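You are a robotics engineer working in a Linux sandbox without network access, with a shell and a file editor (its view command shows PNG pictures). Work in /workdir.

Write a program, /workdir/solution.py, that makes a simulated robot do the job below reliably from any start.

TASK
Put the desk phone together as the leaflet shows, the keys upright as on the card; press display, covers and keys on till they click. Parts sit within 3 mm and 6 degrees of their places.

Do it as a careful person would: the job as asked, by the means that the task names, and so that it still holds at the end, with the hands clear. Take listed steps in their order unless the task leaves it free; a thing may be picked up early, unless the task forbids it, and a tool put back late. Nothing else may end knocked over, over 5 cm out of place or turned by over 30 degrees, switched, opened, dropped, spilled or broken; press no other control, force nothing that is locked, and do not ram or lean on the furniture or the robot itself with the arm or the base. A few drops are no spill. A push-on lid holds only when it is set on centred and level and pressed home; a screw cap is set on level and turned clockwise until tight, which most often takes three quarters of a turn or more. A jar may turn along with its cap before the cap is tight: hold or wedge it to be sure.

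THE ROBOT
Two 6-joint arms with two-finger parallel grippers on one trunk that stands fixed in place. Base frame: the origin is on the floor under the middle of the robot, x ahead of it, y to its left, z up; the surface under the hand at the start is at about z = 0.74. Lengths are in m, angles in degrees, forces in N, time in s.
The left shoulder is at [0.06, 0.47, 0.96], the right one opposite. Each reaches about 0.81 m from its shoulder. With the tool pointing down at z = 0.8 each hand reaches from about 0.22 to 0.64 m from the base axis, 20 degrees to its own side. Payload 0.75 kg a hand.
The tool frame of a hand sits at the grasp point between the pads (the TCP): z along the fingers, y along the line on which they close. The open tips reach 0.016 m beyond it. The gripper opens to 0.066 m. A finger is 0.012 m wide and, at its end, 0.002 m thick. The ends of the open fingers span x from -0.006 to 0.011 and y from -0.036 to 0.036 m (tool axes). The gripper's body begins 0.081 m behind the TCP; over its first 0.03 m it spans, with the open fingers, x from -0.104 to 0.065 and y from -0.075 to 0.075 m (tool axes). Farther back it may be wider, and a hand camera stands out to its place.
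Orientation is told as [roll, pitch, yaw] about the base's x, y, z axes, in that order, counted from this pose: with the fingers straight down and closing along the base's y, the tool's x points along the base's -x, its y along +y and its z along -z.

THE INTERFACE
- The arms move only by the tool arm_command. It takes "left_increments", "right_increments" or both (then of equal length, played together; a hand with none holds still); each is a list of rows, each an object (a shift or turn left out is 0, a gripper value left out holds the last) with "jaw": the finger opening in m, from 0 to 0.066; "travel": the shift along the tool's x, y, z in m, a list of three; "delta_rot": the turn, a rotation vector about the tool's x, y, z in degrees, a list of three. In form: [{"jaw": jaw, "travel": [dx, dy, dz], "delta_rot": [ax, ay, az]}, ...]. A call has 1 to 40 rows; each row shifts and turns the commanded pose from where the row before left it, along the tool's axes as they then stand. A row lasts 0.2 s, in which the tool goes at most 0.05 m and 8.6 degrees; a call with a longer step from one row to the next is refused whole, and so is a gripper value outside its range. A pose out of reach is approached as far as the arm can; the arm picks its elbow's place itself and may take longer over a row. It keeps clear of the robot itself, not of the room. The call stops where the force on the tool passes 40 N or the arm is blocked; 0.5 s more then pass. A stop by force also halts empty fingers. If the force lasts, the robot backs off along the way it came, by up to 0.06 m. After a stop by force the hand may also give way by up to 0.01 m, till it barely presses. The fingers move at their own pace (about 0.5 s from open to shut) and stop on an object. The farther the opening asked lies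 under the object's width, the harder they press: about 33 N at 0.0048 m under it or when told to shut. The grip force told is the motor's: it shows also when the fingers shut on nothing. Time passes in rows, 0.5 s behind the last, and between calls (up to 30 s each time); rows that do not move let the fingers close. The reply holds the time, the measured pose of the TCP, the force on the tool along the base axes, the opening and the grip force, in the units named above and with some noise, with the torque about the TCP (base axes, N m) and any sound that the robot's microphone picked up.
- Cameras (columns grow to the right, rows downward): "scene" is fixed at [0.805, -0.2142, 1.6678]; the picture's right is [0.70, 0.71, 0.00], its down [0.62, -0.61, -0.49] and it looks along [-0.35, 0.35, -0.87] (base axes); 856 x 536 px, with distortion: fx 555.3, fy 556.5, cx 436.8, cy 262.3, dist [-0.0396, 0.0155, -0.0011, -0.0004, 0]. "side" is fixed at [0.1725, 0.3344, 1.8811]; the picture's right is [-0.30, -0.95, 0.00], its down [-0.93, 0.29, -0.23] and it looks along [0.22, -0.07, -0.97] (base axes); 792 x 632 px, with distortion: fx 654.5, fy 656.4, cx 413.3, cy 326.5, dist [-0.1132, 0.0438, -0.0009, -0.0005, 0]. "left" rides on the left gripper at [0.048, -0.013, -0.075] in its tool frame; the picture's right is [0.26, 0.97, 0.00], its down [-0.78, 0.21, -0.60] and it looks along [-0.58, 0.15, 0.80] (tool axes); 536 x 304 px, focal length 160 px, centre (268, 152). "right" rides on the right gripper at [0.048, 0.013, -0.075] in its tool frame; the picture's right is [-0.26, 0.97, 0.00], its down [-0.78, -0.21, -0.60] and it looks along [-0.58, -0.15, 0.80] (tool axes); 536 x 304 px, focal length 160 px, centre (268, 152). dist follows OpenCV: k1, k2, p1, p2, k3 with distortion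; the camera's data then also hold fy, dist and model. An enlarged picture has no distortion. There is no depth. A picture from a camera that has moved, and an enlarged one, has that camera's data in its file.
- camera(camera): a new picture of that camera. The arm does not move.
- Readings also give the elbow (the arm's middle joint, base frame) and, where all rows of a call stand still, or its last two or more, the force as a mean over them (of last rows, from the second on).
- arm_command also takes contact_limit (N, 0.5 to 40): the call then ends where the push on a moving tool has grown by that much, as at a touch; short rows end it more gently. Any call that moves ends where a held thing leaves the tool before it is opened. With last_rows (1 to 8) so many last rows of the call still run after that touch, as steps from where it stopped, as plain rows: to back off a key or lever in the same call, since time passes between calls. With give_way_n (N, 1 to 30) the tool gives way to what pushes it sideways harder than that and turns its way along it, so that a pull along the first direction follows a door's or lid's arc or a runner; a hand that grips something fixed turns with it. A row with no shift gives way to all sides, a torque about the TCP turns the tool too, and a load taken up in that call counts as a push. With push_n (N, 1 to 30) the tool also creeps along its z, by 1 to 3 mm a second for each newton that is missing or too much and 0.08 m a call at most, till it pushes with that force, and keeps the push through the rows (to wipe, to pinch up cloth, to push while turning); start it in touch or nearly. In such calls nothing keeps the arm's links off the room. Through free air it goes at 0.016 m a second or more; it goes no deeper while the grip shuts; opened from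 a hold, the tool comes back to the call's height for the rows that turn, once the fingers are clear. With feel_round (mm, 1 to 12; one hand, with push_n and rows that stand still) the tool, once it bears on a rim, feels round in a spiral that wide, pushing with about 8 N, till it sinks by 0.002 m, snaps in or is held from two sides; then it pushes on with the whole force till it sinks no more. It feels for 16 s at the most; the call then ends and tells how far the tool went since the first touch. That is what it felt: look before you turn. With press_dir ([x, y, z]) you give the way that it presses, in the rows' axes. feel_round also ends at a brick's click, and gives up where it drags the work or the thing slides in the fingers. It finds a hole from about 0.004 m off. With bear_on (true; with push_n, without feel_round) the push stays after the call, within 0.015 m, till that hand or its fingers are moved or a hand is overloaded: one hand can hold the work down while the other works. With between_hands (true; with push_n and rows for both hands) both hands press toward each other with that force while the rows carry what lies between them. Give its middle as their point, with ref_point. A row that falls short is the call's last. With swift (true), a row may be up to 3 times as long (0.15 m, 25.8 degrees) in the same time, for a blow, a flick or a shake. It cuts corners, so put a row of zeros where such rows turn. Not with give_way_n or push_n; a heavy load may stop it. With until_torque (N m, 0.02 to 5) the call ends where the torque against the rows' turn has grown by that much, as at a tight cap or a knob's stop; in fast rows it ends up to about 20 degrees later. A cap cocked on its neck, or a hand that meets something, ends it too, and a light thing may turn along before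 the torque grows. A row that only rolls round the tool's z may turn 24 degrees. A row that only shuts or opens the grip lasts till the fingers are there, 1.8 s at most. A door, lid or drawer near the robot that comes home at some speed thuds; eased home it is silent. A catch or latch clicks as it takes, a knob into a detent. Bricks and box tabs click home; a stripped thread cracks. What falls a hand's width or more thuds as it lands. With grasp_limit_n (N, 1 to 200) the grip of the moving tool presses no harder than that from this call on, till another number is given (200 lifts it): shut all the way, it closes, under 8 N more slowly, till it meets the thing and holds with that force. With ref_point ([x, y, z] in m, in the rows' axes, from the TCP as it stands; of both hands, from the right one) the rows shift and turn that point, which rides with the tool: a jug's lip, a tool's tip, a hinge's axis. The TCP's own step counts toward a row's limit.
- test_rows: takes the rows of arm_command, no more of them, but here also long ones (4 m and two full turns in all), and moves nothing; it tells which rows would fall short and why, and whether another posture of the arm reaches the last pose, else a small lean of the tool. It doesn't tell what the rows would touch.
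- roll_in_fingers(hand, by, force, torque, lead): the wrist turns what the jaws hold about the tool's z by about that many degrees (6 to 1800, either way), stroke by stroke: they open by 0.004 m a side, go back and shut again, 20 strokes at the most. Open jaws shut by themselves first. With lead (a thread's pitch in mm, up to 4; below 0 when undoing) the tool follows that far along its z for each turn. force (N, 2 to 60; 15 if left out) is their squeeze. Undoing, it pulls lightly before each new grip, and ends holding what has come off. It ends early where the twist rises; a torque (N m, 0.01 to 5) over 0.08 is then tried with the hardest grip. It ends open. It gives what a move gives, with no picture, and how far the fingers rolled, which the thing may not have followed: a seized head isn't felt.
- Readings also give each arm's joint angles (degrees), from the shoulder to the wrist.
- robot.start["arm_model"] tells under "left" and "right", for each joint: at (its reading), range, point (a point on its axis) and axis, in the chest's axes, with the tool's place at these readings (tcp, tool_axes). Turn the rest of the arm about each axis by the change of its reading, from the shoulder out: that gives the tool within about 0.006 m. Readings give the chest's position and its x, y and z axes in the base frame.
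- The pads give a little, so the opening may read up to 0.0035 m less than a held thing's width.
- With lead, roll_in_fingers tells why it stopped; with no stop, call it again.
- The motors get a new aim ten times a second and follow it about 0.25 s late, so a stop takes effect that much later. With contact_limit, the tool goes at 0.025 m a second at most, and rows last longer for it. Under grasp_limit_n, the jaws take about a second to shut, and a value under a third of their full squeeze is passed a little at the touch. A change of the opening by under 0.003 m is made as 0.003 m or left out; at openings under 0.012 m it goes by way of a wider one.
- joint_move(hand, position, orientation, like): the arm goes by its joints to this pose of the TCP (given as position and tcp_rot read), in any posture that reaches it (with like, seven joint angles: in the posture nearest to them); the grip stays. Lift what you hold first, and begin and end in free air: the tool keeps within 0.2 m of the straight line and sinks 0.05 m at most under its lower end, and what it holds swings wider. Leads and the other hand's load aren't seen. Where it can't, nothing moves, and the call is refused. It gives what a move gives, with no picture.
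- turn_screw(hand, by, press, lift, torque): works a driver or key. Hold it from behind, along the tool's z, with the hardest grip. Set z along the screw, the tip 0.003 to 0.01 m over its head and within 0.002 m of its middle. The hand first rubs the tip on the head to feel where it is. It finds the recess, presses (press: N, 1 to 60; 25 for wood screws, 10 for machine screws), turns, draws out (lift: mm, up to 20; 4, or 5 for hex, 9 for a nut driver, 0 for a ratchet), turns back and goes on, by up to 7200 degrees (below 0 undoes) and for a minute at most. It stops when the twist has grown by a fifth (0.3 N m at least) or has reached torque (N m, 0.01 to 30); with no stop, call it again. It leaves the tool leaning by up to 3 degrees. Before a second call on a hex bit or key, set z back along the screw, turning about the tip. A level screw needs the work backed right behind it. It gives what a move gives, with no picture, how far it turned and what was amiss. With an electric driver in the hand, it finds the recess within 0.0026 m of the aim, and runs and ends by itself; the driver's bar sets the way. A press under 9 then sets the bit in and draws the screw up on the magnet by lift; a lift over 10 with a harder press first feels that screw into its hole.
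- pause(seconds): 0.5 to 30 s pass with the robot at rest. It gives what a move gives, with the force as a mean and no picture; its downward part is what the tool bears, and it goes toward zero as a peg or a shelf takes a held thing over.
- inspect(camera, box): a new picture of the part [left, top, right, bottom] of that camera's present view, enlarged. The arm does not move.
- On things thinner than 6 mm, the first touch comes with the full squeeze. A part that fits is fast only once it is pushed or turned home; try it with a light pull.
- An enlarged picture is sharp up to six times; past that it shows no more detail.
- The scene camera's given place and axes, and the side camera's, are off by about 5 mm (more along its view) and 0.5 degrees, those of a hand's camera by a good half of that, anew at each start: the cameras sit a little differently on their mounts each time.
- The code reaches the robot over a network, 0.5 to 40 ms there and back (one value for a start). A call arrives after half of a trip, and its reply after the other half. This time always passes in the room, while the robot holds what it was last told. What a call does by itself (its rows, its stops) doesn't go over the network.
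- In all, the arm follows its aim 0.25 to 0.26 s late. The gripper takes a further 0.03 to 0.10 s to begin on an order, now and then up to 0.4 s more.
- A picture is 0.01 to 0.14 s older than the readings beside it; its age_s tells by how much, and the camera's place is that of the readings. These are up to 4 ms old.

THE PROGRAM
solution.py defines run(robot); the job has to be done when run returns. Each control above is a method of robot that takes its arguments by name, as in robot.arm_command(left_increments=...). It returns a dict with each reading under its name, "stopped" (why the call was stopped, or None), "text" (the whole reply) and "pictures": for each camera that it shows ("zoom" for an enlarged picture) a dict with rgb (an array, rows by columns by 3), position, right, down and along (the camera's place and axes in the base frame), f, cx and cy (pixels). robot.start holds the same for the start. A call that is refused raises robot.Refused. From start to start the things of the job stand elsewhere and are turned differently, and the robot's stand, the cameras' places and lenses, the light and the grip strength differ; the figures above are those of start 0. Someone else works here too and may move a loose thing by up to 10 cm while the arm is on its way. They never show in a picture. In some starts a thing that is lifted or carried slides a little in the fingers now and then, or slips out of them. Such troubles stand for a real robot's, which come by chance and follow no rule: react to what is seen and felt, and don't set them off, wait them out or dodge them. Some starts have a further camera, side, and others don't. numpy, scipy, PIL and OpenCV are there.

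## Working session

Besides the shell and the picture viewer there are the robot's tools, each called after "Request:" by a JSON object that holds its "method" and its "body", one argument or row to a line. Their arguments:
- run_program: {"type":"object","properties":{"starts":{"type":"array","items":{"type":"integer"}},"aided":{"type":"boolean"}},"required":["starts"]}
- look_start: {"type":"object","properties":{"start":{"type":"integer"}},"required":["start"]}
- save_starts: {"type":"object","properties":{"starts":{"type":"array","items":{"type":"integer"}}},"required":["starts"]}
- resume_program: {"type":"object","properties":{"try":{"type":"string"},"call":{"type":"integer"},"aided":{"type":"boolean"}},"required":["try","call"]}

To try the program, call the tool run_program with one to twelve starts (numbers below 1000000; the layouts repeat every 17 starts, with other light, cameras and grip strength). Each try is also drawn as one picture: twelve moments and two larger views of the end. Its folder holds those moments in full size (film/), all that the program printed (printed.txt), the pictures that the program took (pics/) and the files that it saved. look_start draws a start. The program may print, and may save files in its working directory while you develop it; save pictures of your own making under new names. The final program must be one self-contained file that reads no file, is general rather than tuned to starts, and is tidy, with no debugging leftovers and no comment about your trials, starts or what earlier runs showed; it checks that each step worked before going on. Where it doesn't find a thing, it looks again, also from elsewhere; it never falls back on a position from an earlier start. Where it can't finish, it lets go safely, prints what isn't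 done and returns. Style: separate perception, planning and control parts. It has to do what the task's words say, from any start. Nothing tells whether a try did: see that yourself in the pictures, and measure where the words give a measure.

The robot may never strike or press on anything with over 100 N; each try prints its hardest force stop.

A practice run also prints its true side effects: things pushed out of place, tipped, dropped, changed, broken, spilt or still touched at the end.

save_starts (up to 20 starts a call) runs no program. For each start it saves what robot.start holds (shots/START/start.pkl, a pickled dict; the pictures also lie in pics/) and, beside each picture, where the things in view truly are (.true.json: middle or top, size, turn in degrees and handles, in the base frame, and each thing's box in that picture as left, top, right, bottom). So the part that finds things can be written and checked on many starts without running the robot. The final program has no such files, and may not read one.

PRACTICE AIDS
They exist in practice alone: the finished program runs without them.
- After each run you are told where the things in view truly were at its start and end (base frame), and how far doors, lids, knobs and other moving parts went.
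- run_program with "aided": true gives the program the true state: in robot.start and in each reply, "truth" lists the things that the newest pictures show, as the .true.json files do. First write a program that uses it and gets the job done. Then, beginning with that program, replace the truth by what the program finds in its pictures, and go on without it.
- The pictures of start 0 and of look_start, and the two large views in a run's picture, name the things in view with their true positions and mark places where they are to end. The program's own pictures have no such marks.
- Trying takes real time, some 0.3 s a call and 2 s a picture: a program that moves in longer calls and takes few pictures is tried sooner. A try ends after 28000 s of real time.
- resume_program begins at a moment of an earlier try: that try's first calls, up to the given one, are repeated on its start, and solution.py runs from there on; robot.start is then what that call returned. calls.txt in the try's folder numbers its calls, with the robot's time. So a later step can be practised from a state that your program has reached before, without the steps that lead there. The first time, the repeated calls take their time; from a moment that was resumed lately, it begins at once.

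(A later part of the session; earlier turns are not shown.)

```bash
cd /workdir; cat src/d_fit.py src/e_hand.py src/f_detect.py
```

```text
# ======================================================================================
# Perception
# ======================================================================================

class View:
    """A picture without distortion, and its camera's pose in the frame that fits work in."""

    def __init__(self, picture, camera=None):
        self.rgb = picture["rgb"]
        self.f, self.centre = picture["f"], np.array([picture["cx"], picture["cy"]]) - 0.5
        self.size = np.array(self.rgb.shape[1::-1])
        self.camera = camera_pose(picture) if camera is None else camera
        self.covered = np.zeros(self.rgb.shape[:2], bool)
        self.maps, self._tones = None, {}

    @property
    def eye(self):
        return self.camera[:3, 3]

    def pixels(self, points):
        local = (points - self.eye) @ self.camera[:3, :3]
        return self.f * local[..., :2] / np.maximum(local[..., 2:], 1e-3) + self.centre

    def rays(self, pixels):
        flat = (np.asarray(pixels, float) - self.centre) / self.f
        return np.concatenate([flat, np.ones_like(flat[..., :1])], -1) @ self.camera[:3, :3].T

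    def on_level(self, pixels, z):
        rays = self.rays(pixels)
        return self.eye + rays * ((z - self.eye[2]) / np.minimum(rays[..., 2:], -1e-3))

    def shows(self, pixels, margin=2):
        inside = ((pixels >= margin) & (pixels <= self.size - 1 - margin)).all(-1)
        column, row = np.moveaxis(np.clip(pixels, 0, self.size - 1).round().astype(int), -1, 0)
        return inside & ~self.covered[row, column]

    def behind(self, shape, frame):
        """The same view with all that a body covers, and a little more, left out."""
        rows, columns = np.mgrid[1:self.size[1]:3, 1:self.size[0]:3]
        ends = self.eye + 900 * self.rays(np.c_[columns.ravel(), rows.ravel()])
        hidden = shape.hides(*(carry(inverse(frame), points) for points in (self.eye, ends)))
        mask = cv2.resize(hidden.reshape(rows.shape).astype(np.uint8), None, fx=3, fy=3, interpolation=cv2.INTER_NEAREST)
        view = copy.copy(self)
        view.maps, view.covered = None, self.covered.copy()
        common = tuple(slice(n) for n in np.minimum(mask.shape, self.covered.shape))
        view.covered[common] |= cv2.dilate(mask, np.ones((5, 5), np.uint8))[common] > 0
        return view

    def tones(self, blur):
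        """The picture on a scale where a step means the same in light and in shade."""
        if blur not in self._tones:
            smooth = cv2.GaussianBlur(self.rgb.astype(np.float32), (0, 0), blur)
            self._tones[blur] = np.log(smooth + np.float32(40))
        return self._tones[blur]


def camera_pose(picture):
    axes = np.array([picture["right"], picture["down"], picture["along"]], float).T
    return pose(1000 * np.array(picture["position"]), Rotation.from_matrix(axes).as_matrix())


def sample(image, pixels):
    pixels = np.asarray(pixels, np.float32)
    return cv2.remap(image, pixels[..., 0], pixels[..., 1], cv2.INTER_LINEAR,
                     borderMode=cv2.BORDER_REPLICATE)


def visible_edges(view, bodies, screens=()):
    """Edge samples of (shape, pose) bodies that neither they nor the screens hide."""
    found = []
    for number, (shape, frame) in enumerate(bodies):
        points, probes, weight, step = shape.edges_from(carry(inverse(frame), view.eye))
        points, probes = carry(frame, points), carry(frame, probes)
        keep = np.flatnonzero((weight > 0) & view.shows(view.pixels(points)))
        for other, place in (*bodies, *screens):
            back = inverse(place)
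            keep = keep[~other.hides(carry(back, view.eye), carry(back, probes[keep]))]
        found.append((points[keep], shape.along[keep] @ frame[:3, :3].T, weight[keep], step[keep],
                      np.c_[np.full(len(keep), number), keep]))
    return [np.concatenate(column) for column in zip(*found)]


def across_edges(view, points, along):
    """Pixels of edge samples, and unit steps along and across the edge in the picture."""
    pixels = view.pixels(points)
    tangent = unit(view.pixels(points + 0.2 * along) - pixels)
    return pixels, tangent, tangent[:, ::-1] * (1, -1)


def steps_across(view, pixels, tangent, normal, kinds, reach):
    """The four clearest colour steps across each sample: their offsets and strengths."""
    stride = 0.5 if reach <= 4 else 1.0
    offsets = np.arange(-reach - 2 * stride, reach + 2.1 * stride, stride)
    line = pixels[:, None] + offsets[None, :, None] * normal[:, None]
    tones = view.tones(0.8 if reach <= 8 else 1.3)
    profile = sum(sample(tones, line + k * tangent[:, None]) for k in (-3, -1.5, 0, 1.5, 3)) / 5
    change = (profile[:, 2:] - profile[:, :-2]) / (2 * stride)
    grey = change.mean(-1, keepdims=True)
    slope = np.select([kinds[:, None] == HUE, kinds[:, None] == LIT],
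                      [3 * norm(change - grey), 2.5 * np.maximum(grey[..., 0], 0)], norm(change))
    before, here, after = slope[:, :-2], slope[:, 1:-1], slope[:, 2:]
    peak = np.where((here > before) & (here >= after) & view.shows(line[:, 2:-2], 1), here, 0)
    best = np.argsort(-peak, 1)[:, :4]
    before, here, after, peak = (np.take_along_axis(v, best, 1) for v in (before, here, after, peak))
    fine = 0.5 * (before - after) / np.minimum(before - 2 * here + after, -1e-9)
    strength = peak**2 / (peak**2 + 0.05**2) * (0.25 + 0.75 * peak / (peak.max(1, keepdims=True) + 1e-9))
    return offsets[2:-2][best] + np.clip(fine, -0.5, 0.5) * stride, strength


def nearest_step(offsets, strength, moved, sigma):
    """Residual to the step that each sample most likely belongs to, and the trust in it."""
    miss = offsets - moved[:, None]
    like = strength * np.exp(-0.5 * (miss / sigma) ** 2)
    total = like.sum(1)
    return (like * miss).sum(1) / (total + 1e-9), total / (total + 0.15)


def pixel_slopes(view, points, normal, pivot):
    """How far a sample moves across its edge for a shift, and for a turn about the pivot."""
    local = (points - view.eye) @ view.camera[:3, :3]
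    slope = np.c_[normal, -(normal * local[:, :2]).sum(1) / local[:, 2]] * (view.f / local[:, 2:])
    slope = slope @ view.camera[:3, :3].T
    return np.c_[slope, np.cross(points - pivot, slope)]


@dataclass
class Fit:
    """The rigid motion that lays bodies onto their pictures, and how well it does."""
    motion: np.ndarray
    support: float = 0.0  # share of the visible edge samples that found their edge
    samples: float = 0.0
    information: np.ndarray = field(default_factory=lambda: np.zeros((6, 6)))


def spread(shift, turn_degrees, axes=np.eye(3)):
    """Covariance of a motion about its pivot, from standard deviations along given axes."""
    both = np.kron(np.eye(2), axes[:3, :3])
    sigma = np.r_[np.broadcast_to(shift, 3), np.broadcast_to(turn_degrees, 3) * DEG]
    return both @ np.diag(sigma**2) @ both.T


def motion_from(step, pivot):
    return shifted(turned_about(pivot, step[3:]), step[:3])


def step_from(motion, pivot):
    return np.r_[carry(motion, pivot) - pivot, rot_vector(motion)]


def refine(views, bodies, pivot, prior, screens=(), start=np.eye(4), reaches=(9, 5, 3)):
    """Pulls the bodies' edges onto the pictures' nearest steps, ever more narrowly."""
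    fit, stiffness = Fit(start), np.linalg.inv(prior)
    for reach in reaches:
        moved = [(shape, fit.motion @ frame) for shape, frame in bodies]
        centre, found = carry(fit.motion, pivot), []
        for view in views:
            points, along, weight, kinds, _ = visible_edges(view, moved, screens)
            if len(points):
                pixels, tangent, normal = across_edges(view, points, along)
                found.append((*steps_across(view, pixels, tangent, normal, kinds, reach),
                              pixel_slopes(view, points, normal, centre), weight))
        if not found:
            return Fit(fit.motion)
        offsets, strength, slopes, weight = (np.concatenate(column) for column in zip(*found))
        so_far, step = step_from(fit.motion, pivot), np.zeros(6)
        for sigma in np.geomspace(reach / 2, max(reach / 5, 0.8), 5):
            miss, trust = nearest_step(offsets, strength, slopes @ step, sigma)
            weighted = slopes.T * (trust * weight / (6 * sigma**2))
            information = weighted @ slopes
            step += np.linalg.solve(information + stiffness, weighted @ miss - stiffness @ (so_far + step))
        fit = Fit(motion_from(step, centre) @ fit.motion, trust @ weight / weight.sum(),
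                  weight.sum(), information)
    return fit


def edge_maps(view):
    """For eight directions, how clearly a step runs through each pixel; and wider spreads."""
    tones = view.tones(1.0)
    gx, gy = cv2.Sobel(tones, -1, 1, 0, scale=1 / 8), cv2.Sobel(tones, -1, 0, 1, scale=1 / 8)
    xx, xy, yy = (cv2.transform(v, np.ones((1, 3))) for v in (gx * gx, gx * gy, gy * gy))
    power = np.sqrt((xx - yy) ** 2 + 4 * xy**2)
    clear = power / (power + np.float32(0.035**2))
    blind = view.covered.copy()
    blind[[0, -1]], blind[:, [0, -1]] = True, True
    cosine, sine = (xx - yy) / (power + 1e-9), 2 * xy / (power + 1e-9)
    maps = {1: [], 2: [], 4: []}
    for angle in np.arange(8) * np.pi / 4:
        layer = clear * np.maximum(2 * (cosine * np.float32(np.cos(angle)) + sine * np.float32(np.sin(angle))) - 1, 0)
        layer[blind] = 0
        for level, stack in maps.items():
            if level > 1:
                layer = cv2.dilate(layer, np.ones((3, 3), np.uint8))[::2, ::2]
            stack.append(cv2.GaussianBlur(layer, (0, 0), 1.0))
    for level, stack in maps.items():
        maps[level] = np.array(stack)
        maps[level][:, blind[::level, ::level]] = 0.2
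    return maps


def search(view, bodies, pivot, prior, screens=(), keep=3):
    """The likeliest motions within a wide prior, by trying many and narrowing down."""
    points, along, weight, *_ = visible_edges(view, bodies, screens)
    if len(points) < 12:
        return []
    chosen = np.searchsorted(np.cumsum(weight), (np.arange(120) + 0.5) / 120 * weight.sum())
    points, along = points[chosen], along[chosen]
    normal = across_edges(view, points, along)[2]
    slopes = pixel_slopes(view, points, normal, pivot)
    stiffness, random = np.linalg.inv(prior), np.random.default_rng(0)
    if view.maps is None:
        view.maps = edge_maps(view)
    ends = np.vstack([points, points + along]).T.astype(np.float32) - pivot[:, None].astype(np.float32)

    def scores(steps, level):
        turns = view.camera[:3, :3].T @ Rotation.from_rotvec(steps[:, 3:]).as_matrix()
        shifts = (pivot + steps[:, :3] - view.eye) @ view.camera[:3, :3]
        local = turns.astype(np.float32) @ ends + shifts[:, :, None].astype(np.float32)
        scale = np.float32(view.f) / np.maximum(local[:, 2], 1)
        (u, u2), (v, v2) = (np.split(local[:, i] * scale + np.float32(view.centre[i]), 2, 1) for i in (0, 1))
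        direction = (np.arctan2(u - u2, v2 - v) * (8 / np.pi) + 16.5).astype(int) % 8
        maps = view.maps[level]
        row = np.clip(v / level + 0.5, 0, maps.shape[1] - 1).astype(int)
        column = np.clip(u / level + 0.5, 0, maps.shape[2] - 1).astype(int)
        return maps[direction, row, column].mean(1) - 0.004 * ((steps @ stiffness) * steps).sum(1)

    def apart(steps, count, pixels):
        images, picked = steps @ slopes.T, []
        left = np.ones(len(steps), bool)
        while left.any() and len(picked) < count:
            picked.append(left.argmax())
            left &= ((images - images[picked[-1]]) ** 2).mean(1) > pixels**2
        return steps[picked]

    steps = random.multivariate_normal(np.zeros(6), 1.4 * prior, 2500)
    for level, jitter, parents in ((4, 7, 30), (4, 4, 24), (2, 3, 16), (2, 2, 10), (1, 1.2, 6)):
        steps = apart(steps[np.argsort(-scores(steps, level))[:300]], parents, jitter)
        near = np.linalg.inv(3 * stiffness + 4 * slopes.T @ slopes / len(slopes) / jitter**2)
        children = np.repeat(steps, 50, 0) + random.multivariate_normal(np.zeros(6), near, 50 * len(steps))
        steps = np.vstack([steps, children])
    steps = apart(steps[np.argsort(-scores(steps, 1))], keep, 3)
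    return [motion_from(step, pivot) for step in steps]


def locate(views, bodies, pivot, prior, screens=()):
    """Searches the first view widely, then refines the best guesses on all views."""
    starts = search(views[0], bodies, pivot, prior, screens)
    fits = [refine(views, bodies, pivot, prior, screens, start, (6, 3)) for start in starts]
    if not fits:
        return Fit(np.eye(4))
    best = max(fits, key=lambda fit: fit.support)
    return refine(views, bodies, pivot, prior, screens, best.motion, (4, 3))


class Fingers:
    """The two wedge-shaped fingers in the tool frame, at a given opening."""

    TIP = np.array([4.0, 0.0, 15.3])  # middle of the line between the fingertips
    # Points are (x, distance outward of the tip's inner edge, z).
    LINES = (((8.82, 1.57, 15.57), (14.61, 15.26, -14.43), 25),
             ((-0.74, -0.18, 14.8), (-18.78, 4.9, -35.2), 30),
             ((0.26, -0.18, 14.8), (7.82, 0.08, 15.57), 14),
             ((9.4, 0.38, 12.57), (16.53, 4.14, -24.43), 12))
    # Convex pieces as rows of (x, z, inner face, outer face): blade, knuckle and root.
    PIECES = (((8.9, 15.6, 0, 1.5), (-0.8, 14.9, -0.2, 1.5), (19.5, -39, 5.5, 26.5),
               (-25.5, -53, 6.6, 28), (-23, -60, 7, 28), (20, -60, 7, 28)),
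              tuple((20 + 8.7 * np.cos(a), -51 + 8.7 * np.sin(a), 6, 27.5) for a in np.arange(12) * np.pi / 6),
              ((20.5, -59, 7, 29), (-22, -59, 7, 29), (-22, -85, 7, 36), (17, -80, 7, 36)))

    def __init__(self, gap):
        def both(points):
            return [(np.array(points, float) + (0, gap / 2, 0)) * (1, side, 1) for side in (1, -1)]

        lines = [(a, b, count) for *ends, count in self.LINES for a, b in both(ends)]
        self.points = np.vstack([a + np.outer((np.arange(n) + 0.5) / n, b - a) for a, b, n in lines])
        self.along = np.vstack([np.tile(unit(b - a), (n, 1)) for a, b, n in lines])
        self.pieces = [hull for piece in self.PIECES
                       for hull in both([(x, y, z) for x, z, *faces in piece for y in faces])]

    def edges_from(self, eye):
        return self.points, self.points, np.ones(len(self.points)), np.full(len(self.points), ANY)

    def hides(self, eye, points):
        return np.zeros(len(points), bool)

    def cover(self, view, tool):
        mask = np.zeros(view.covered.shape, np.uint8)
        for hull in self.pieces:
            pixels = np.clip(view.pixels(carry(tool, hull)), -20000, 20000)
            cv2.fillConvexPoly(mask, cv2.convexHull(pixels.round().astype(np.int32)), 1)
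        width = 3 + 2 * round(view.f / 350)
        view.covered = cv2.dilate(mask, np.ones((width, width), np.uint8)) > 0


class Hand:
    """Where an arm's tool and camera truly are for given motor readings."""

    ERROR_SPREAD = np.r_[np.array([1, 0.5, 0.7, 2.5, 1.5, 4]) * DEG, 1.5, 1.5, 1.2]

    def __init__(self, side):
        sign = 1 if side == "left" else -1
        self.kinematics = Kinematics((60, 470 * sign, 960))
        along = unit(np.array([-0.5767, 0.1528 * sign, 0.8025]))
        right = unit(np.cross(along, UP))
        self.told_mount = pose((48.1, -12.9 * sign, -75), np.c_[right, np.cross(along, right), along])
        self.mount = self.told_mount
        self.errors = np.zeros(9)  # joint offsets, then a shift of the shoulder

    def tool(self, q, errors=None):
        errors = self.errors if errors is None else errors
        return shifted(self.kinematics.tool(q + errors[:6]), errors[6:])

    def joints(self, tool):
        return self.kinematics.joints(shifted(tool, -self.errors[6:]), Kinematics.STRETCH) - self.errors[:6]

    def slopes(self, q, point):
        """How a point that rides on the tool shifts, and how the tool turns, with each joint."""
        tool = self.tool(q)
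        return np.array([step_from(self.tool(q + nudge) @ inverse(tool), carry(tool, point))
                         for nudge in 1e-5 * np.eye(6)]).T / 1e-5

    def room(self, tool):
        """How far the joints are from their ends at a pose, and the elbow from being straight."""
        q = self.joints(tool)
        return np.minimum(self.kinematics.room(q), q[..., 2] + self.errors[2] - 16.5 * DEG)

    def line(self, start, end, stride):
        """Joint angles along a straight way of the tool, a stride apart."""
        distance, angle = gap_between(start, end)
        turn = rot_vector(inverse(start) @ end)
        return [self.joints(pose(start[:3, 3] + s * (end - start)[:3, 3], start[:3, :3] @ rot(s * turn)))
                for s in eased(max(distance / stride, angle / (7 * DEG)))]

    def swing(self, start, end):
        """Joint angles along a way on which all joints turn evenly."""
        tools = [self.tool(start + s * (end - start)) for s in np.linspace(0, 1, 7)]
        distance, angle = 6 * np.max([gap_between(a, b) for a, b in zip(tools, tools[1:])], 0)
        return [start + s * (end - start) for s in eased(max(distance / 42, angle / (7.5 * DEG)))]

    def aimed(self, eye, target, back):
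        """The tool's pose that shows a target clear of the fingers, its camera's side to the back."""
        z = unit(np.subtract(target, eye))
        x = unit(back - z * (z @ back))
        turn = np.c_[x, np.cross(z, x), z] @ rot_y(12 * DEG)
        return pose(eye - turn @ self.mount[:3, 3], turn)

    def told_tool(self, picture):
        return camera_pose(picture) @ inverse(self.told_mount)

    def view(self, picture, gap):
        q = self.kinematics.joints(self.told_tool(picture))
        view = View(picture, self.tool(q) @ self.mount)
        view.joints, view.tool = q, self.tool(q)
        Fingers(gap).cover(view, view.tool)
        return view

    def find_mount(self, pictures, gap):
        """Learns how the camera sits from where the fingers show in its pictures."""
        views = [View(picture, self.told_mount) for picture in pictures]
        fit = locate(views, [(Fingers(gap), np.eye(4))], self.told_mount[:3, 3], spread(3, 0.25))
        if fit.support > 0.5:
            self.mount = inverse(fit.motion) @ self.told_mount
        return fit.support > 0.5


@dataclass
class Sighting:
    """A landmark's pose in a hand's camera, and a matrix that whitens errors against it."""
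    hand: Hand
    joints: np.ndarray
    seen: np.ndarray
    whiten: np.ndarray

    @classmethod
    def of(cls, hand, view, found, information):
        """The information is that of a motion about the landmark's origin, in base axes."""
        axes = np.kron(np.eye(2), found[:3, :3])
        lever = np.eye(6)
        lever[:3, 3:] = -np.cross(np.eye(3), found[:3, 3] - view.eye)
        noise = np.linalg.inv(information + 1e-9 * np.eye(6)) + lever @ spread(0.3, 0.12) @ lever.T
        whiten = np.linalg.inv(np.linalg.cholesky(axes.T @ noise @ axes))
        return cls(hand, view.joints, inverse(view.camera) @ found, whiten)

    def miss(self, errors, landmark):
        off = inverse(self.hand.tool(self.joints, errors) @ self.hand.mount @ self.seen) @ landmark
        return self.whiten @ np.r_[off[:3, 3], cv2.Rodrigues(off[:3, :3])[0][:, 0]]


def calibrate(sightings, landmark):
    """Sets the hands' errors so that all sightings agree on one landmark that lies level."""
    hands = list({id(s.hand): s.hand for s in sightings}.values())

    def placed(x):
        return flat_pose(x[0], x[1], landmark[2, 3], x[2])

    def misses(x):
        errors = x[3:].reshape(-1, 9) * Hand.ERROR_SPREAD
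        each = [s.miss(errors[hands.index(s.hand)], placed(x)) for s in sightings]
        return np.concatenate([x[3:]] + [miss / (1 + miss @ miss / 12) ** 0.25 for miss in each])

    start = np.r_[landmark[:2, 3], yaw_of(landmark), np.ravel([h.errors / Hand.ERROR_SPREAD for h in hands])]
    x = least_squares(misses, start, x_scale="jac", max_nfev=25).x
    for hand, errors in zip(hands, x[3:].reshape(-1, 9)):
        hand.errors = errors * Hand.ERROR_SPREAD
    return placed(x)


def tints(view, pixels):
    """Lightness, blueness and greenness at pixels, on a scale of ratios."""
    r, g, b = np.moveaxis(np.log(sample(view.rgb, pixels) + np.float32(15)), -1, 0)
    return np.stack([(r + g + b) / 3, b - r, g - (r + b) / 2], -1)


class TableMap:
    """The table from above, merged from many views: where it is bare, and what tints lie on it."""

    CELL = 3.0
    LOW, HIGH = np.array([150.0, -620.0]), np.array([870.0, 916.0])

    def __init__(self, views):
        x, y = np.meshgrid(*(np.arange(a, b, self.CELL) for a, b in zip(self.LOW, self.HIGH)), indexing="ij")
        self.places = np.stack([x, y, np.full_like(x, TABLE + 8)], -1)
        total, bare, tint = np.zeros(x.shape) + 1e-9, np.zeros(x.shape), np.zeros(self.places.shape)
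        for view in views:
            pixels, steep = view.pixels(self.places), unit(view.eye - self.places)[..., 2]
            weight = view.shows(pixels) * (steep > 0.5) * steep**8
            seen = tints(view, pixels)
            near = seen[weight > 0.03]
            if len(near) < 300:
                continue
            blue = near[:, 1] - 2 * np.abs(near[:, 2] - np.median(near[:, 2]))
            seen -= np.median(near[blue > np.percentile(blue, 95) - 0.13], 0)
            unlike = np.hypot(np.minimum(seen[..., 1], 0), 1.3 * seen[..., 2])
            total += weight
            bare += weight * np.clip((0.24 - unlike) / 0.1, 0, 1)
            tint += weight[..., None] * seen
        self.seen = total > 1e-3
        self.taken = np.clip((0.6 - bare / total) / 0.45, 0, 1).astype(np.float32)
        self.tint = (tint / total[..., None]).astype(np.float32)
        self.claimed = np.zeros(x.shape, bool)

    def under(self, shape, frame, margin):
        """The cells that a part's bounds, grown by a margin, lie over."""
        corners = carry(frame, shape.corners + margin * np.sign(shape.corners - shape.middle))
        cells = (16 * (corners[:, :2] - self.LOW) / self.CELL)[:, ::-1].round().astype(np.int32)
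        return cv2.fillConvexPoly(np.zeros(self.taken.shape, np.uint8), cv2.convexHull(cells), 1, shift=4) > 0

    def claim(self, shape, frame):
        self.claimed |= self.under(shape, frame, 4)

    def candidates(self, shape, tint):
        """Poses at which an unclaimed patch has a part's footprint and tint, best first."""
        size = (shape.high - shape.low)[:2]
        half = int(norm(size) / 2 / self.CELL) + 5
        steps = np.arange(-half, half + 1) * self.CELL
        offsets = np.stack([*np.meshgrid(steps, steps, indexing="ij"), np.zeros((len(steps),) * 2)], -1)
        beyond = (np.abs(offsets[..., :2]) - size / 2).max(-1)
        inside, around = shape.plan_distance(offsets) < -1.5, (beyond > 4) & (beyond < 11)
        pattern = (inside / inside.sum() - around / around.sum()).astype(np.float32)
        taken = np.where(self.claimed, 0, self.taken)
        spectrum = rfft2(np.roll(taken, (-half, -half), (0, 1)))
        best, best_yaw = np.zeros_like(taken), np.zeros_like(taken)
        for yaw in np.linspace(0, 360, int(max(size) / 3.5), False):
            turned = cv2.warpAffine(pattern, cv2.getRotationMatrix2D((half, half), yaw, 1), pattern.shape)
            score = irfft2(spectrum * rfft2(turned[::-1, ::-1], taken.shape))
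            best_yaw[score > best], best = yaw * DEG, np.maximum(score, best)
        found = []
        while len(found) < 30 and best.max() > 0.5:
            cell = np.unravel_index(best.argmax(), best.shape)
            frame = flat_pose(*self.places[cell][:2], TABLE, float(best_yaw[cell]))
            cells = self.under(shape, frame, -2.5)
            seen = np.average(self.tint[cells], 0, taken[cells] + 1e-6)
            unlike = norm((seen - tint) * (0.6, 1, 1)) if tint else 0
            found.append((best[cell] - max(unlike - 0.2, 0), frame))
            best[self.under(shape, frame, min(size) / 2)] = -1
        return [frame for score, frame in sorted(found, key=lambda pair: -pair[0]) if score > 0.4]

    def blocked(self):
        """Cells off the table or under something large that is no part, as the leaflet is."""
        unknown = ((self.taken > 0.5) & ~self.claimed).astype(np.uint8)
        return cv2.morphologyEx(unknown, cv2.MORPH_OPEN, np.ones((9, 9), np.uint8)) > 0

    def far_edge(self):
        """For each y of the map, the x at which the free top ends on the far side."""
        x = self.places[..., 0]
        return minimum_filter1d(np.where(self.blocked() & (x > 560), x, self.HIGH[0]).min(0), 11)


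def read_key(view, frame):
    """A key's name, and its pose turned so that the print is upright; no name if in doubt."""
    y, x = np.mgrid[7.4:-7.4:178j, -6.9:6.9:166j]
    pixels = view.pixels(carry(frame, np.stack([x, y, np.full_like(x, KEY.high[2])], -1)))
    grey = cv2.resize(sample(view.rgb, pixels).astype(np.float32).mean(-1), (83, 89), interpolation=cv2.INTER_AREA)
    paper = cv2.blur(cv2.morphologyEx(grey, cv2.MORPH_CLOSE, np.ones((15, 15), np.uint8)), (7, 7))
    ink = cv2.GaussianBlur(np.clip(0.92 - grey / (paper + 1), 0, 1), (0, 0), 1.2)
    matches = sorted(((cv2.matchTemplate(ink[::way, ::way].copy(), cells, cv2.TM_CCOEFF_NORMED).max(), label, way)
                      for label, cells in key_prints().items() for way in (1, -1)), reverse=True)
    score, label, way = matches[0]
    rival = next(match[0] for match in matches if match[1] != label)
    note("  read", label, way, "%.3f %.3f" % (score, score - rival))  #D
    keep_face(ink[::way, ::way], label, score)  #D
    sure = score > 0.85 and score - rival > 0.012
    return f"key {label}" if sure else None, frame @ pose(turn=rot_z(np.pi * (way < 0)))
```

```bash
cd /workdir; cat src/g_control.py src/h_plan.py
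```

```text
# ======================================================================================
# Control
# ======================================================================================

class Trouble(Exception):
    """A step did not work out; the table has to be looked over before another try."""


class Link:
    """The robot's calls, and the newest readings that they gave."""

    def __init__(self, robot):
        self.robot, self.readings = robot, robot.start
        self.clicks = 0

    def call(self, name, **arguments):
        try:
            reply = getattr(self.robot, name)(**arguments)
        except self.robot.Refused as refusal:
            raise Trouble(f"{name} was refused: {refusal}") from refusal
        if "left_position" in reply:
            self.readings = reply
        self.clicks += any(sound in str(reply.get("heard")) for sound in ("snap", "click"))
        return reply


class Arm:
    """Moves one arm in true coordinates, making up for its joints' friction."""

    OPEN = 66.0
    STILL = {"travel": [0, 0, 0]}
    LEAST_MOVE = np.array([0.03, 0.05, 0.1, 0.08, 0.08, 0.15]) * DEG
    STIFFNESS = np.array([300, 330, 200, 100, 100, 50]) * 1000.0  # N mm per radian

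    def __init__(self, link, side):
        self.link, self.side, self.hand = link, side, Hand(side)
        self.lens = link.robot.start["pictures"][side]
        self.reading_bias = self.told_tool()[:3, 3] - self.hand.told_tool(self.lens)[:3, 3]
        self.aim = self.joints()  # what the motors were last told
        self.astray = True  # after a stop, the aim is known only roughly
        self.learnt_lag = np.zeros((2, 6))

    def reading(self, name):
        return self.link.readings[f"{self.side}_{name}"]

    def told_tool(self):
        turn = Rotation.from_euler("xyz", self.reading("tcp_rot"), degrees=True).as_matrix()
        return pose(1000 * np.array(self.reading("position")), turn @ FINGERS_DOWN)

    def joints(self):
        return self.hand.kinematics.joints(shifted(self.told_tool(), -self.reading_bias))

    def tool(self):
        return self.hand.tool(self.joints())

    def gap(self):
        return 1000 * self.reading("finger_gap")

    def force(self):
        return np.array(self.link.readings.get(f"{self.side}_mean force", self.reading("contact_force")))

    # ---- pictures ----

    def picture(self, points=None, margin=0.0):
        """The whole view, or the part of it that holds the points and a margin round them."""
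        if points is None:
            return self.link.call("camera", camera=self.side)["pictures"][self.side]
        whole = self.blank_view()
        pixels = whole.pixels(points)
        border = margin * whole.f / norm(points - whole.eye).min()
        low, high = np.maximum(pixels.min(0) - border, 0), np.minimum(pixels.max(0) + border, whole.size)
        half = whole.size / 2 * np.clip(((high - low) / whole.size).max(), 1 / 6, 1)
        middle = np.clip((low + high) / 2, half, whole.size - half)
        frame = np.r_[middle - half, middle + half].round().astype(int)
        return self.link.call("inspect", camera=self.side, box=frame.tolist())["pictures"]["zoom"]

    def blank_view(self):
        """What the camera covers as the hand now stands, without taking a picture."""
        view = View(self.lens, self.tool() @ self.hand.mount)
        view.tool = self.tool()
        Fingers(self.gap()).cover(view, view.tool)
        return view

    def look(self, points=None, margin=0.0):
        picture = self.picture(points, margin)
        offset = self.told_tool()[:3, 3] - self.hand.told_tool(picture)[:3, 3]
        self.reading_bias = self.reading_bias + 0.1 * np.clip(offset - self.reading_bias, -0.5, 0.5)
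        return self.hand.view(picture, self.gap())

    # ---- motion ----

    def lag(self, q):
        """How far each joint trails its aim while its angle falls (row 0) or rises (row 1)."""
        load = (self.hand.kinematics.UPPER * np.sin(q[1]) + self.hand.kinematics.FORE * np.sin(q[1] + q[2]) - 450) / 100
        usual = np.array([[-0.2, -2.3 - 0.25 * load, -0.95 - 0.3 * load, -0.1, -0.15, -0.3],
                          [0.1, -0.1 - 0.2 * load, -0.05 - 0.05 * load, 0.15, 0.3, 0.25]])
        return usual * DEG + self.learnt_lag

    def play(self, aims, jaw=None, rest=0):
        """Sends joint aims as rows. Returns False if a stop cut them short."""
        rows, kinematics = [], self.hand.kinematics
        for aim in aims:
            aim = np.minimum(aim, kinematics.HIGHEST - 0.1 * DEG)
            before, after = kinematics.tool(self.aim), kinematics.tool(aim)
            distance, angle = gap_between(before, after)
            count = int(max(distance / 49, angle / (8.5 * DEG))) + 1
            shift, turn = (after - before)[:3, 3] / count, rot_vector(inverse(before) @ after) / count
            for i in range(count):
                axes = before[:3, :3] @ rot(i * turn)
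                rows.append({"travel": (shift @ axes / 1000).tolist(), "delta_rot": (turn / DEG).tolist()})
            self.aim = aim
        rows += [self.STILL] * max(rest, 0 if rows else 1)
        if jaw is not None:
            rows[0] = {**rows[0], "jaw": float(np.clip(jaw, 0, self.OPEN)) / 1000}
        for first in range(0, len(rows), 40):
            reply = self.link.call("arm_command", **{f"{self.side}_increments": rows[first:first + 40]})
            if reply["stopped"] or "out of reach" in reply["text"]:
                self.aim, self.astray = self.joints(), True
                return False
        return True

    def jump(self, tool):
        """A move through free air that also sets the motors' aim to a known value."""
        aim = self.hand.joints(tool)
        told = self.hand.kinematics.tool(aim)
        angles = Rotation.from_matrix(told[:3, :3] @ FINGERS_DOWN).as_euler("xyz", degrees=True)
        self.link.call("joint_move", hand=self.side, position=(told[:3, 3] / 1000).tolist(), orientation=angles.tolist())
        self.aim, self.astray = aim, False

    def follow(self, path, jaw=None, rest=0, extra=np.zeros(6)):
        """Leads the joints along a path; one that has next to no way to go is left alone."""
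        stands, aim, aims = self.joints(), self.aim, []
        rising, run = np.zeros(6, int), np.zeros(6)
        for q in path:
            moves = np.abs(q - stands) > self.LEAST_MOVE
            now = np.where(moves, q > stands, rising)
            run = np.where(now == rising, run, 0) + moves * np.abs(q - stands)
            rising, stands = now, np.where(moves, q, stands)
            aim = np.where(moves, q + self.lag(q)[rising, np.arange(6)] + extra, aim)
            aims.append(aim)
        if not self.play(aims, jaw, rest):
            return False
        miss = np.clip(stands - self.joints(), -0.5 * DEG, 0.5 * DEG)
        self.learnt_lag[rising, np.arange(6)] += 0.3 * miss * (run > 0.6 * DEG) * (self.force()[2] < 4)
        self.learnt_lag = np.clip(self.learnt_lag, -DEG, DEG)
        return True

    def move(self, target, stride=35, jaw=None, rest=0):
        return self.follow(self.hand.line(self.tool(), target, stride), jaw, rest)

    def fine_step(self, target, point, lever):
        """The joint step to a near pose that leaves the elbow alone, and what each joint does.

        A turn counts as much as the shift that it makes at the end of the lever.
        """
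        tool, weight = self.tool(), np.repeat((1.0, lever), 3)
        slopes = self.hand.slopes(self.joints(), point) * weight[:, None] * (1, 1, 0, 1, 1, 1)
        wanted = weight * step_from(target @ inverse(tool), carry(tool, point))
        return np.linalg.lstsq(slopes, wanted, rcond=1e-6)[0], slopes

    def line_up(self, target, point, lever, tolerance, tries):
        """Sets waist and wrist so that the shoulder alone will lower the tool to the target.

        Shoulder and elbow jump when they reverse, so they take no part. Returns the miss.
        """
        extra = np.zeros(6)
        for attempt in range(tries + 1):
            before = self.joints()
            step, slopes = self.fine_step(target, point, lever)
            step[1] = 0
            miss = norm(slopes @ step)
            if miss < tolerance or attempt == tries or not self.follow([before + step], extra=extra):
                return miss
            done = self.joints() - before
            extra = np.where(np.abs(done) < 0.4 * np.abs(step), extra + np.clip(step - done, -0.2 * DEG, 0.2 * DEG), 0)

    def lower(self, target, point):
        """Lowers the point to the target's height by the shoulder alone. Returns what is left."""
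        def above():
            return (carry(self.tool(), point) - carry(target, point))[2]

        if above() > 0.4:
            q = self.joints()
            step = np.eye(6)[1] * above() / -self.hand.slopes(q, point)[2, 1]
            self.follow([q + share * step for share in eased(above() / 4)])
        return above()

    def push(self, newtons, point):
        """Bears down harder with a point that already rests on something."""
        step = -newtons * self.hand.slopes(self.joints(), point)[2] / self.STIFFNESS
        return self.play([self.aim + step / 2, self.aim + step], rest=1)

    def feel_round(self, radius):
        """Lets the robot feel for the hole under the load. Its aim is then where it stands."""
        down = self.told_tool()[:3, :3].T @ -UP
        self.link.call("arm_command", **{f"{self.side}_increments": [self.STILL] * 2},
                       push_n=8, feel_round=radius, press_dir=down.tolist())
        self.aim, self.astray = self.joints(), True

    def relax(self):
        """Takes any push off, so that the joints' friction alone holds the arm."""
        q = self.joints()
        self.play([(self.aim + q + self.lag(q).mean(0)) / 2, q + self.lag(q).mean(0)])

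    def grip(self, jaw):
        self.play([], jaw)
        return self.gap()


# ======================================================================================
# Planning
# ======================================================================================

@dataclass(eq=False)
class Thing:
    name: str
    kind: Kind
    frame: np.ndarray = None  # where it was last seen
    lost: bool = True
    fitted: bool = False  # it is the tub, or sits in it

    @property
    def body(self):
        return self.kind.shape, self.frame

    @property
    def corners(self):
        return carry(self.frame, self.kind.shape.corners)


@functools.cache
def gripper_points(opening):
    """Points on the fingers and the gripper's body, and the room that each should keep."""
    rows = [(x, side * (opening / 2 + y), 15.6 - up, 0.04 * up)
            for up in (0, 2, 4, 7, 10, 14, 19, 25, 32, 42, 54)
            for x in np.linspace(-0.8 - 0.364 * up, 8.9 + 0.194 * up, 3)
            for y in (0.1 * up, 1.5 + 0.458 * up) for side in (1, -1)]
    rows += [(x, side * (opening / 2 + y), -51, 3) for x in (-26, 29) for y in (6, 28) for side in (1, -1)]
    rows += [(x, y, -81, 4) for x in (-104, -60, 0, 65) for y in np.linspace(-75, 75, 9)]
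    rows += [(x, y, -72, 3) for x in (40, 56) for y in (-24, 0, 24)]
    rows += [(x, y, -130, 4) for x in (-125, 60) for y in (-60, 0, 60)]
    table = np.array(rows)
    return table[:, :3], table[:, 3]


class Scene:
    """What is known of the table: the things on it, and the room that is free round them."""

    NEAR_LIMIT, SIDE_LIMITS = 180.0, (-520.0, 900.0)
    LEAFLET_SLOPE = 65 * DEG

    def __init__(self):
        self.things = {name: Thing(name, kind) for name, kind in PARTS.items()}
        self.tub = self.things["tub"]
        self.tub.fitted = True
        self.map, self.far_edge = None, ([0.0], [600.0])

    def use_map(self, table_map):
        self.map = table_map
        self.far_edge = (table_map.places[0, :, 1], table_map.far_edge())

    def bodies(self, without=None):
        return [thing.body for thing in self.things.values()
                if thing is not without and not (self.tub if thing.fitted else thing).lost]

    def phone(self):
        return [thing for thing in self.things.values() if thing.fitted]

    def phone_parts(self):
        """The shapes of the tub and of all that sits in it, with their poses in the tub."""
        return [(thing.kind.shape, np.eye(4) if thing is self.tub else inverse(self.tub.frame) @ thing.frame)
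                for thing in self.phone()]

    def enter(self, name, frame):
        """Notes where a thing has been seen. What sits in the tub goes along with it."""
        thing = self.things[name]
        if thing is self.tub:
            for part, (_, place) in zip(self.phone(), self.phone_parts()):
                part.frame = frame @ place
        elif not thing.fitted:
            thing.frame = frame
        thing.lost = False

    def base(self, thing):
        """What a part sits on: the board has some play in the tub."""
        return self.things["board" if thing.kind.name in ("key", "display") else "tub"]

    def seats(self, thing):
        """The poses in which a part is home."""
        base = self.base(thing)
        return same_ways(thing.kind, base.frame @ pose(np.subtract(thing.kind.seat, base.kind.seat)))

    def clearance(self, points, bodies, enough=15.0):
        """How far each point is from the bodies, the table, the leaflet and the robot's stand."""
        x, y, z = points.T
        ramp = (np.interp(y, *self.far_edge) - x) * np.sin(self.LEAFLET_SLOPE) + (z - TABLE) * np.cos(self.LEAFLET_SLOPE)
        distance = np.minimum.reduce([z - TABLE, ramp, x - self.NEAR_LIMIT, y - self.SIDE_LIMITS[0],
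                                      self.SIDE_LIMITS[1] - y, np.full(len(x), enough)])
        for shape, frame in bodies:
            local = carry(inverse(frame), points)
            near = ((local > shape.low - enough) & (local < shape.high + enough)).all(1)
            if near.any():
                distance[near] = np.minimum(distance[near], shape.distance(local[near]))
        return distance

    def hand_clearance(self, tool, opening, bodies):
        points, margins = gripper_points(round(opening))
        return (self.clearance(carry(tool, points), bodies) - margins).min()

    def free_room(self, thing):
        """For each cell of the map, how far it is from anything but that thing."""
        taken = self.map.blocked()
        for other in self.things.values():
            if other is not thing and (other is self.tub or not other.fitted):
                taken |= self.map.under(*other.body, 0)
        return cv2.distanceTransform((~taken).astype(np.uint8), cv2.DIST_L2, 5) * self.map.CELL


def same_ways(kind, frame):
    return [frame @ pose(turn=rot_z(2 * np.pi * i / kind.turns)) for i in range(kind.turns)]


@dataclass(eq=False)
class Grasp:
    tool: np.ndarray  # the tool's pose in the part's frame
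    width: float
    span: float  # the least opening that goes round the part
    cost: float = 0.0

    @property
    def askew(self):
        return self.span > self.width


@functools.cache
def grasps_for(shape, grips, askew):
    """The ways to hold a part, the fingers leaning within the gripped faces; best first.

    Fingers that stand askew to the faces reach farther, but only serve to fetch the part.
    """
    leans = (-50, -43, -36, -28) if askew else (0, -10, 10, -20, 20, -28, 28, -36, 36, -43, -50)
    grasps = []
    for grip, flip, lean, skew in itertools.product(grips, (0, 180), leans, (-40, -28, -15, 15, 28, 40) if askew else (0,)):
        turn = rot_z((grip.facing + flip + skew) * DEG) @ FINGERS_DOWN @ rot_y(lean * DEG)
        tool = pose(grip.place + turn @ (grip.overlap * UP - Fingers.TIP), turn)
        for span in np.arange(grip.width + 1, Arm.OPEN - 6, 1.5) if askew else (grip.width,):
            points, margins = gripper_points(round(span + 4))
            if (shape.distance(carry(tool, points)) - margins).min() > 0.5:
                grasps.append(Grasp(tool, grip.width, span, grip.cost + (lean / 18) ** 2 + abs(skew) / 2))
                break
    return sorted(grasps, key=lambda grasp: grasp.cost)


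@dataclass
class Plan:
    """A hand takes a part that lies at `start` by a grasp, and leaves it at `end`."""
    cost: float
    side: str = None
    grasp: Grasp = None
    start: np.ndarray = None
    end: np.ndarray = None
    home: bool = False


class Planner:
    """Chooses grasps, places to set things down, places to look from and ways through the air."""

    RELAY_COST = 4.0

    def __init__(self, scene, hands):
        self.scene, self.hands = scene, hands

    def reach_cost(self, side, tool, seated):
        """How near the arm's limits a pose is. At a seat it needs some room to press."""
        room = self.hands[side].room(tool) / DEG - (3.2 if seated else 0)
        return np.where(room > 0.3, 40 / (np.abs(room) + 2.5), np.inf)

    def pose_cost(self, side, thing, grasp, frame, seated):
        """How awkward it is to hold a part at a pose, and to open the fingers there."""
        tool = frame @ grasp.tool
        cost = self.reach_cost(side, tool, seated)
        if cost == np.inf:
            return np.inf
        opening = min(grasp.span + (3 if seated else 6), Arm.OPEN)
        clear = self.scene.hand_clearance(tool, opening, self.scene.bodies(thing))
        return cost + 6 / (clear + 1.5) if clear > -0.5 else np.inf

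    def best_way(self, side, thing, grasp, frames, seated=False):
        return min(((self.pose_cost(side, thing, grasp, frame, seated), frame) for frame in frames),
                   key=lambda pair: pair[0], default=(np.inf, None))

    def options(self, thing, frames, seated=False, askew=False):
        """A plan for each hand and grasp that can hold a part at one of the poses; best first."""
        found = []
        for side, grasp in itertools.product(self.hands, grasps_for(thing.kind.shape, thing.kind.grips, askew)):
            cost, frame = self.best_way(side, thing, grasp, frames, seated)
            if cost < np.inf:
                found.append(Plan(cost + grasp.cost, side, grasp, frame, frame))
        return sorted(found, key=lambda plan: plan.cost)

    def direct(self, thing, frame, endings):
        """The best plan that takes a part from a pose straight to its seat."""
        best = Plan(np.inf)
        for ending in endings:
            if ending.cost + 1 < best.cost:
                more, start = self.best_way(ending.side, thing, ending.grasp, same_ways(thing.kind, frame))
                if ending.cost + more < best.cost:
                    best = replace(ending, cost=ending.cost + more, start=start, home=True)
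        return best

    def spots(self, thing, sides, count):
        """Poses in which a part could lie clear of all else, within easy reach of the given arms."""
        table_map, shape = self.scene.map, thing.kind.shape
        places, room = table_map.places[..., :2], self.scene.free_room(thing)
        reach = np.max([norm(places - self.hands[side].kinematics.shoulder[:2]) for side in sides], 0)
        worth = (np.minimum(room - shape.high[:2].min(), 40) - 0.3 * np.maximum(reach - 530, 0)
                 - 0.02 * norm(places - thing.frame[:2, 3]) - 0.4 * np.maximum(300 - places[..., 0], 0))
        worth[room < shape.high[:2].min() + 6] = -np.inf
        frames = []
        while count and worth.max() > -np.inf:
            spot, count = places[np.unravel_index(worth.argmax(), worth.shape)], count - 1
            worth[norm(places - spot) < 60] = -np.inf
            turned = [flat_pose(*spot, TABLE, yaw * 30 * DEG) for yaw in range(12 // thing.kind.turns)]
            frames += [frame for frame in turned if room[table_map.under(shape, frame, 0)].min() > 6]
        return frames

    def plan(self, thing):
        """Takes a part to its seat, or else to a spot from which it can be taken there."""
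        endings = self.options(thing, self.scene.seats(thing), seated=True)
        best = self.direct(thing, thing.frame, endings)
        if not endings or best.cost < endings[0].cost + self.RELAY_COST + 6:
            return best
        ways = same_ways(thing.kind, thing.frame)
        starts = self.options(thing, ways)
        if not starts or starts[0].cost > 16:
            starts = sorted(starts + self.options(thing, ways, askew=True), key=lambda plan: plan.cost)
        for side in self.hands:
            mine = [start for start in starts if start.side == side][:4]
            for end in self.spots(thing, {side, endings[0].side}, 7) if mine else ():
                onward = self.direct(thing, end, endings[:8]).cost + self.RELAY_COST
                for start in mine:
                    if onward + start.cost < best.cost:
                        more, way = self.best_way(side, thing, start.grasp, same_ways(thing.kind, end))
                        if onward + start.cost + more < best.cost:
                            best = replace(start, cost=onward + start.cost + more, end=way)
        return best

    def seat_costs(self, tub):
        """How awkward to reach the seats that are still empty would be, with the tub at a pose."""
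        costs = []
        for thing in self.scene.things.values():
            if not thing.fitted:
                grasps = grasps_for(thing.kind.shape, thing.kind.grips, False)
                tools = tub @ pose(thing.kind.seat) @ np.array([grasp.tool for grasp in grasps])
                reach = np.min([self.reach_cost(side, tools, True) for side in self.hands], 0)
                costs.append(min((reach + [grasp.cost for grasp in grasps]).min(), 40))
        return np.array(costs)

    def tub_shift(self):
        """A plan to slide the tub a little, if some of its seats are hard to reach where it stands."""
        tub, costs = self.scene.tub, self.seat_costs(self.scene.tub.frame)
        if costs.max() < 9:
            return None
        room, ends = self.scene.free_room(tub), []
        for x, y, yaw in itertools.product(range(-42, 43, 14), range(-42, 43, 14), (0, -12, 12, -24, 24)):
            way = [shifted(tub.frame, (share * x, share * y, 0)) @ pose(turn=rot_z(share * yaw * DEG)) for share in (1, 0.5)]
            if np.hypot(x, y) < 45 and all(room[self.scene.map.under(TUB, frame, 0)].min() > 3 for frame in way):
                after = self.seat_costs(way[0])
                ends.append((after.max() + after.mean() + np.hypot(x, y) / 40 + abs(yaw) / 24, way[0]))
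        starts = self.options(tub, [tub.frame])
        for cost, end in sorted(ends, key=lambda pair: pair[0]):
            for start in starts if cost < costs.max() + costs.mean() - 1.5 else ():
                if self.reach_cost(start.side, end @ start.grasp.tool, False) < 6:
                    return replace(start, end=end)
        return None

    def resting_place(self, side, thing, grasp):
        """A pose on the table at which a hand can leave the part that it holds, if there is one."""
        frames = [way for frame in self.spots(thing, [side], 6) for way in same_ways(thing.kind, frame)]
        cost, frame = self.best_way(side, thing, grasp, frames)
        return frame if cost < np.inf else None

    def opening(self, thing, grasp, frame, least):
        """The widest useful opening of the fingers round a part at a pose."""
        for play in (9, 7, 5, 4, 3, 2):
            opening = min(grasp.span + 2 * play, Arm.OPEN)
            bodies = [*self.scene.bodies(thing), (thing.kind.shape, frame)]
            if play > least and self.scene.hand_clearance(frame @ grasp.tool, opening, bodies) > 1 + play / 4:
                return opening
        return min(grasp.span + 2 * least, Arm.OPEN)

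    def pressing(self, point, working):
        """An arm, and a pose of its tool with the fingertips on a point."""
        choices = []
        for side, lean, yaw in itertools.product(self.hands, (0, -15, -28, -40), (0, -25, 25)):
            hand = self.hands[side]
            x, y, _ = point - hand.kinematics.shoulder
            turn = rot_z(np.arctan2(y, x) + yaw * DEG) @ FINGERS_DOWN @ rot_y(lean * DEG)
            tool = pose(point - turn @ Fingers.TIP + 5 * abs(np.sin(lean * DEG)) * UP, turn)
            awkward = 40 * DEG / max(hand.room(tool), 1e-3) + (lean / 18) ** 2 + abs(yaw) / 50 + 2 * (side != working)
            choices.append((awkward, side, tool))
        return min(choices, key=lambda choice: choice[0])[1:]

    def viewpoint(self, target, distance, sides, swerve=0.0):
        """An arm, and a pose of its tool, that show a target from as nearly above as may be."""
        for slant, side in itertools.product(np.array([10, 22, 34, 45, 55]) * DEG, sides):
            hand = self.hands[side]
            back = rot_z(swerve) @ unit((hand.kinematics.shoulder - target) * (1, 1, 0))
            for lean, facing in ((slant, back), (-slant, back), (slant, np.array([-1.0, 0, 0]))):
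                tool = hand.aimed(target + distance * (np.sin(lean) * back + np.cos(lean) * UP), target, facing)
                if hand.room(tool) > 6 * DEG and self.scene.hand_clearance(tool, Arm.OPEN, self.scene.bodies()) > 9:
                    return side, tool
        return None, None

    def outlook(self, side, blank, thing, held, seat):
        """A pose over a seat from which the phone shows well past the carried part."""
        hand, shape = self.hands[side], thing.kind.shape
        phone = [part.body for part in self.scene.phone()]
        view, best = blank.behind(shape, blank.tool @ held), (-np.inf, None)
        asides = [(0, 0, 0)] + [rot_z(turn * 45 * DEG)[:, 0] * far for turn in range(8) for far in (60, 120)]
        for aside, height in itertools.product(asides, (50, 90)):
            tool = shifted(seat, aside + height * UP) @ inverse(held)
            load = carry(tool @ held, shape.corners)
            if hand.room(tool) < 2 * DEG or min(self.scene.hand_clearance(tool, 40, ()), self.scene.clearance(load, ()).min()) < 8:
                continue
            view.camera = tool @ hand.mount
            points, along, weight, *_ = visible_edges(view, phone)
            slopes = pixel_slopes(view, points, across_edges(view, points, along)[2], seat[:3, 3])
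            doubt = np.linalg.inv((slopes.T * weight / 6) @ slopes + np.linalg.inv(spread(3, (0.4, 0.4, 2))))
            worth = -np.sqrt(doubt[0, 0] + doubt[1, 1] + 80**2 * doubt[5, 5]) - 0.002 * (norm(np.array(aside)) + height)
            best = max(best, (worth, tool), key=lambda pair: pair[0])
        return best[1]

    def route(self, side, start, goal, opening, load=None):
        """Joint angles along a clear way: straight up, across as low as is safe, straight down."""
        hand, bodies = self.hands[side], self.scene.bodies(load and load.thing)
        points, margins = gripper_points(round(opening))
        if load:
            more = carry(load.held, load.thing.kind.shape.points[::7])
            points, margins = np.vstack([points, more]), np.r_[margins, np.zeros(len(more))]
        best = (-np.inf, None)
        for height, inward in ((55, 0), (75, 0), (55, 1), (110, 0), (90, 1), (160, 1)):
            a, b = (raised(tool, max(TABLE + height - carry(tool, points)[:, 2].min(), 0)) for tool in (start, goal))
            stops = [hand.joints(a), hand.joints(b)]
            if inward:
                via = hand.joints(pose(hand.kinematics.shoulder + (400, 0, max(a[2, 3], b[2, 3]) - 960), FINGERS_DOWN))
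                via[[0, 5]] = np.mean(stops, 0)[[0, 5]]
                stops.insert(1, via)
            across = [q for ends in zip(stops, stops[1:]) for q in hand.swing(*ends)]
            least = [(self.scene.clearance(carry(hand.tool(q), points), bodies) - margins).min()
                     for q in (stops[0], *across)]
            spare = min(least) - min(least[0], least[-1], 10) + 2
            path = [*(hand.line(start, a, 30) if a[2, 3] > start[2, 3] + 1 else ()), *across,
                    *(hand.line(b, goal, 25) if b[2, 3] > goal[2, 3] + 1 else ())]
            best = max(best, (spare, path), key=lambda pair: pair[0])
            if spare > 0:
                break
        return best[1]
```

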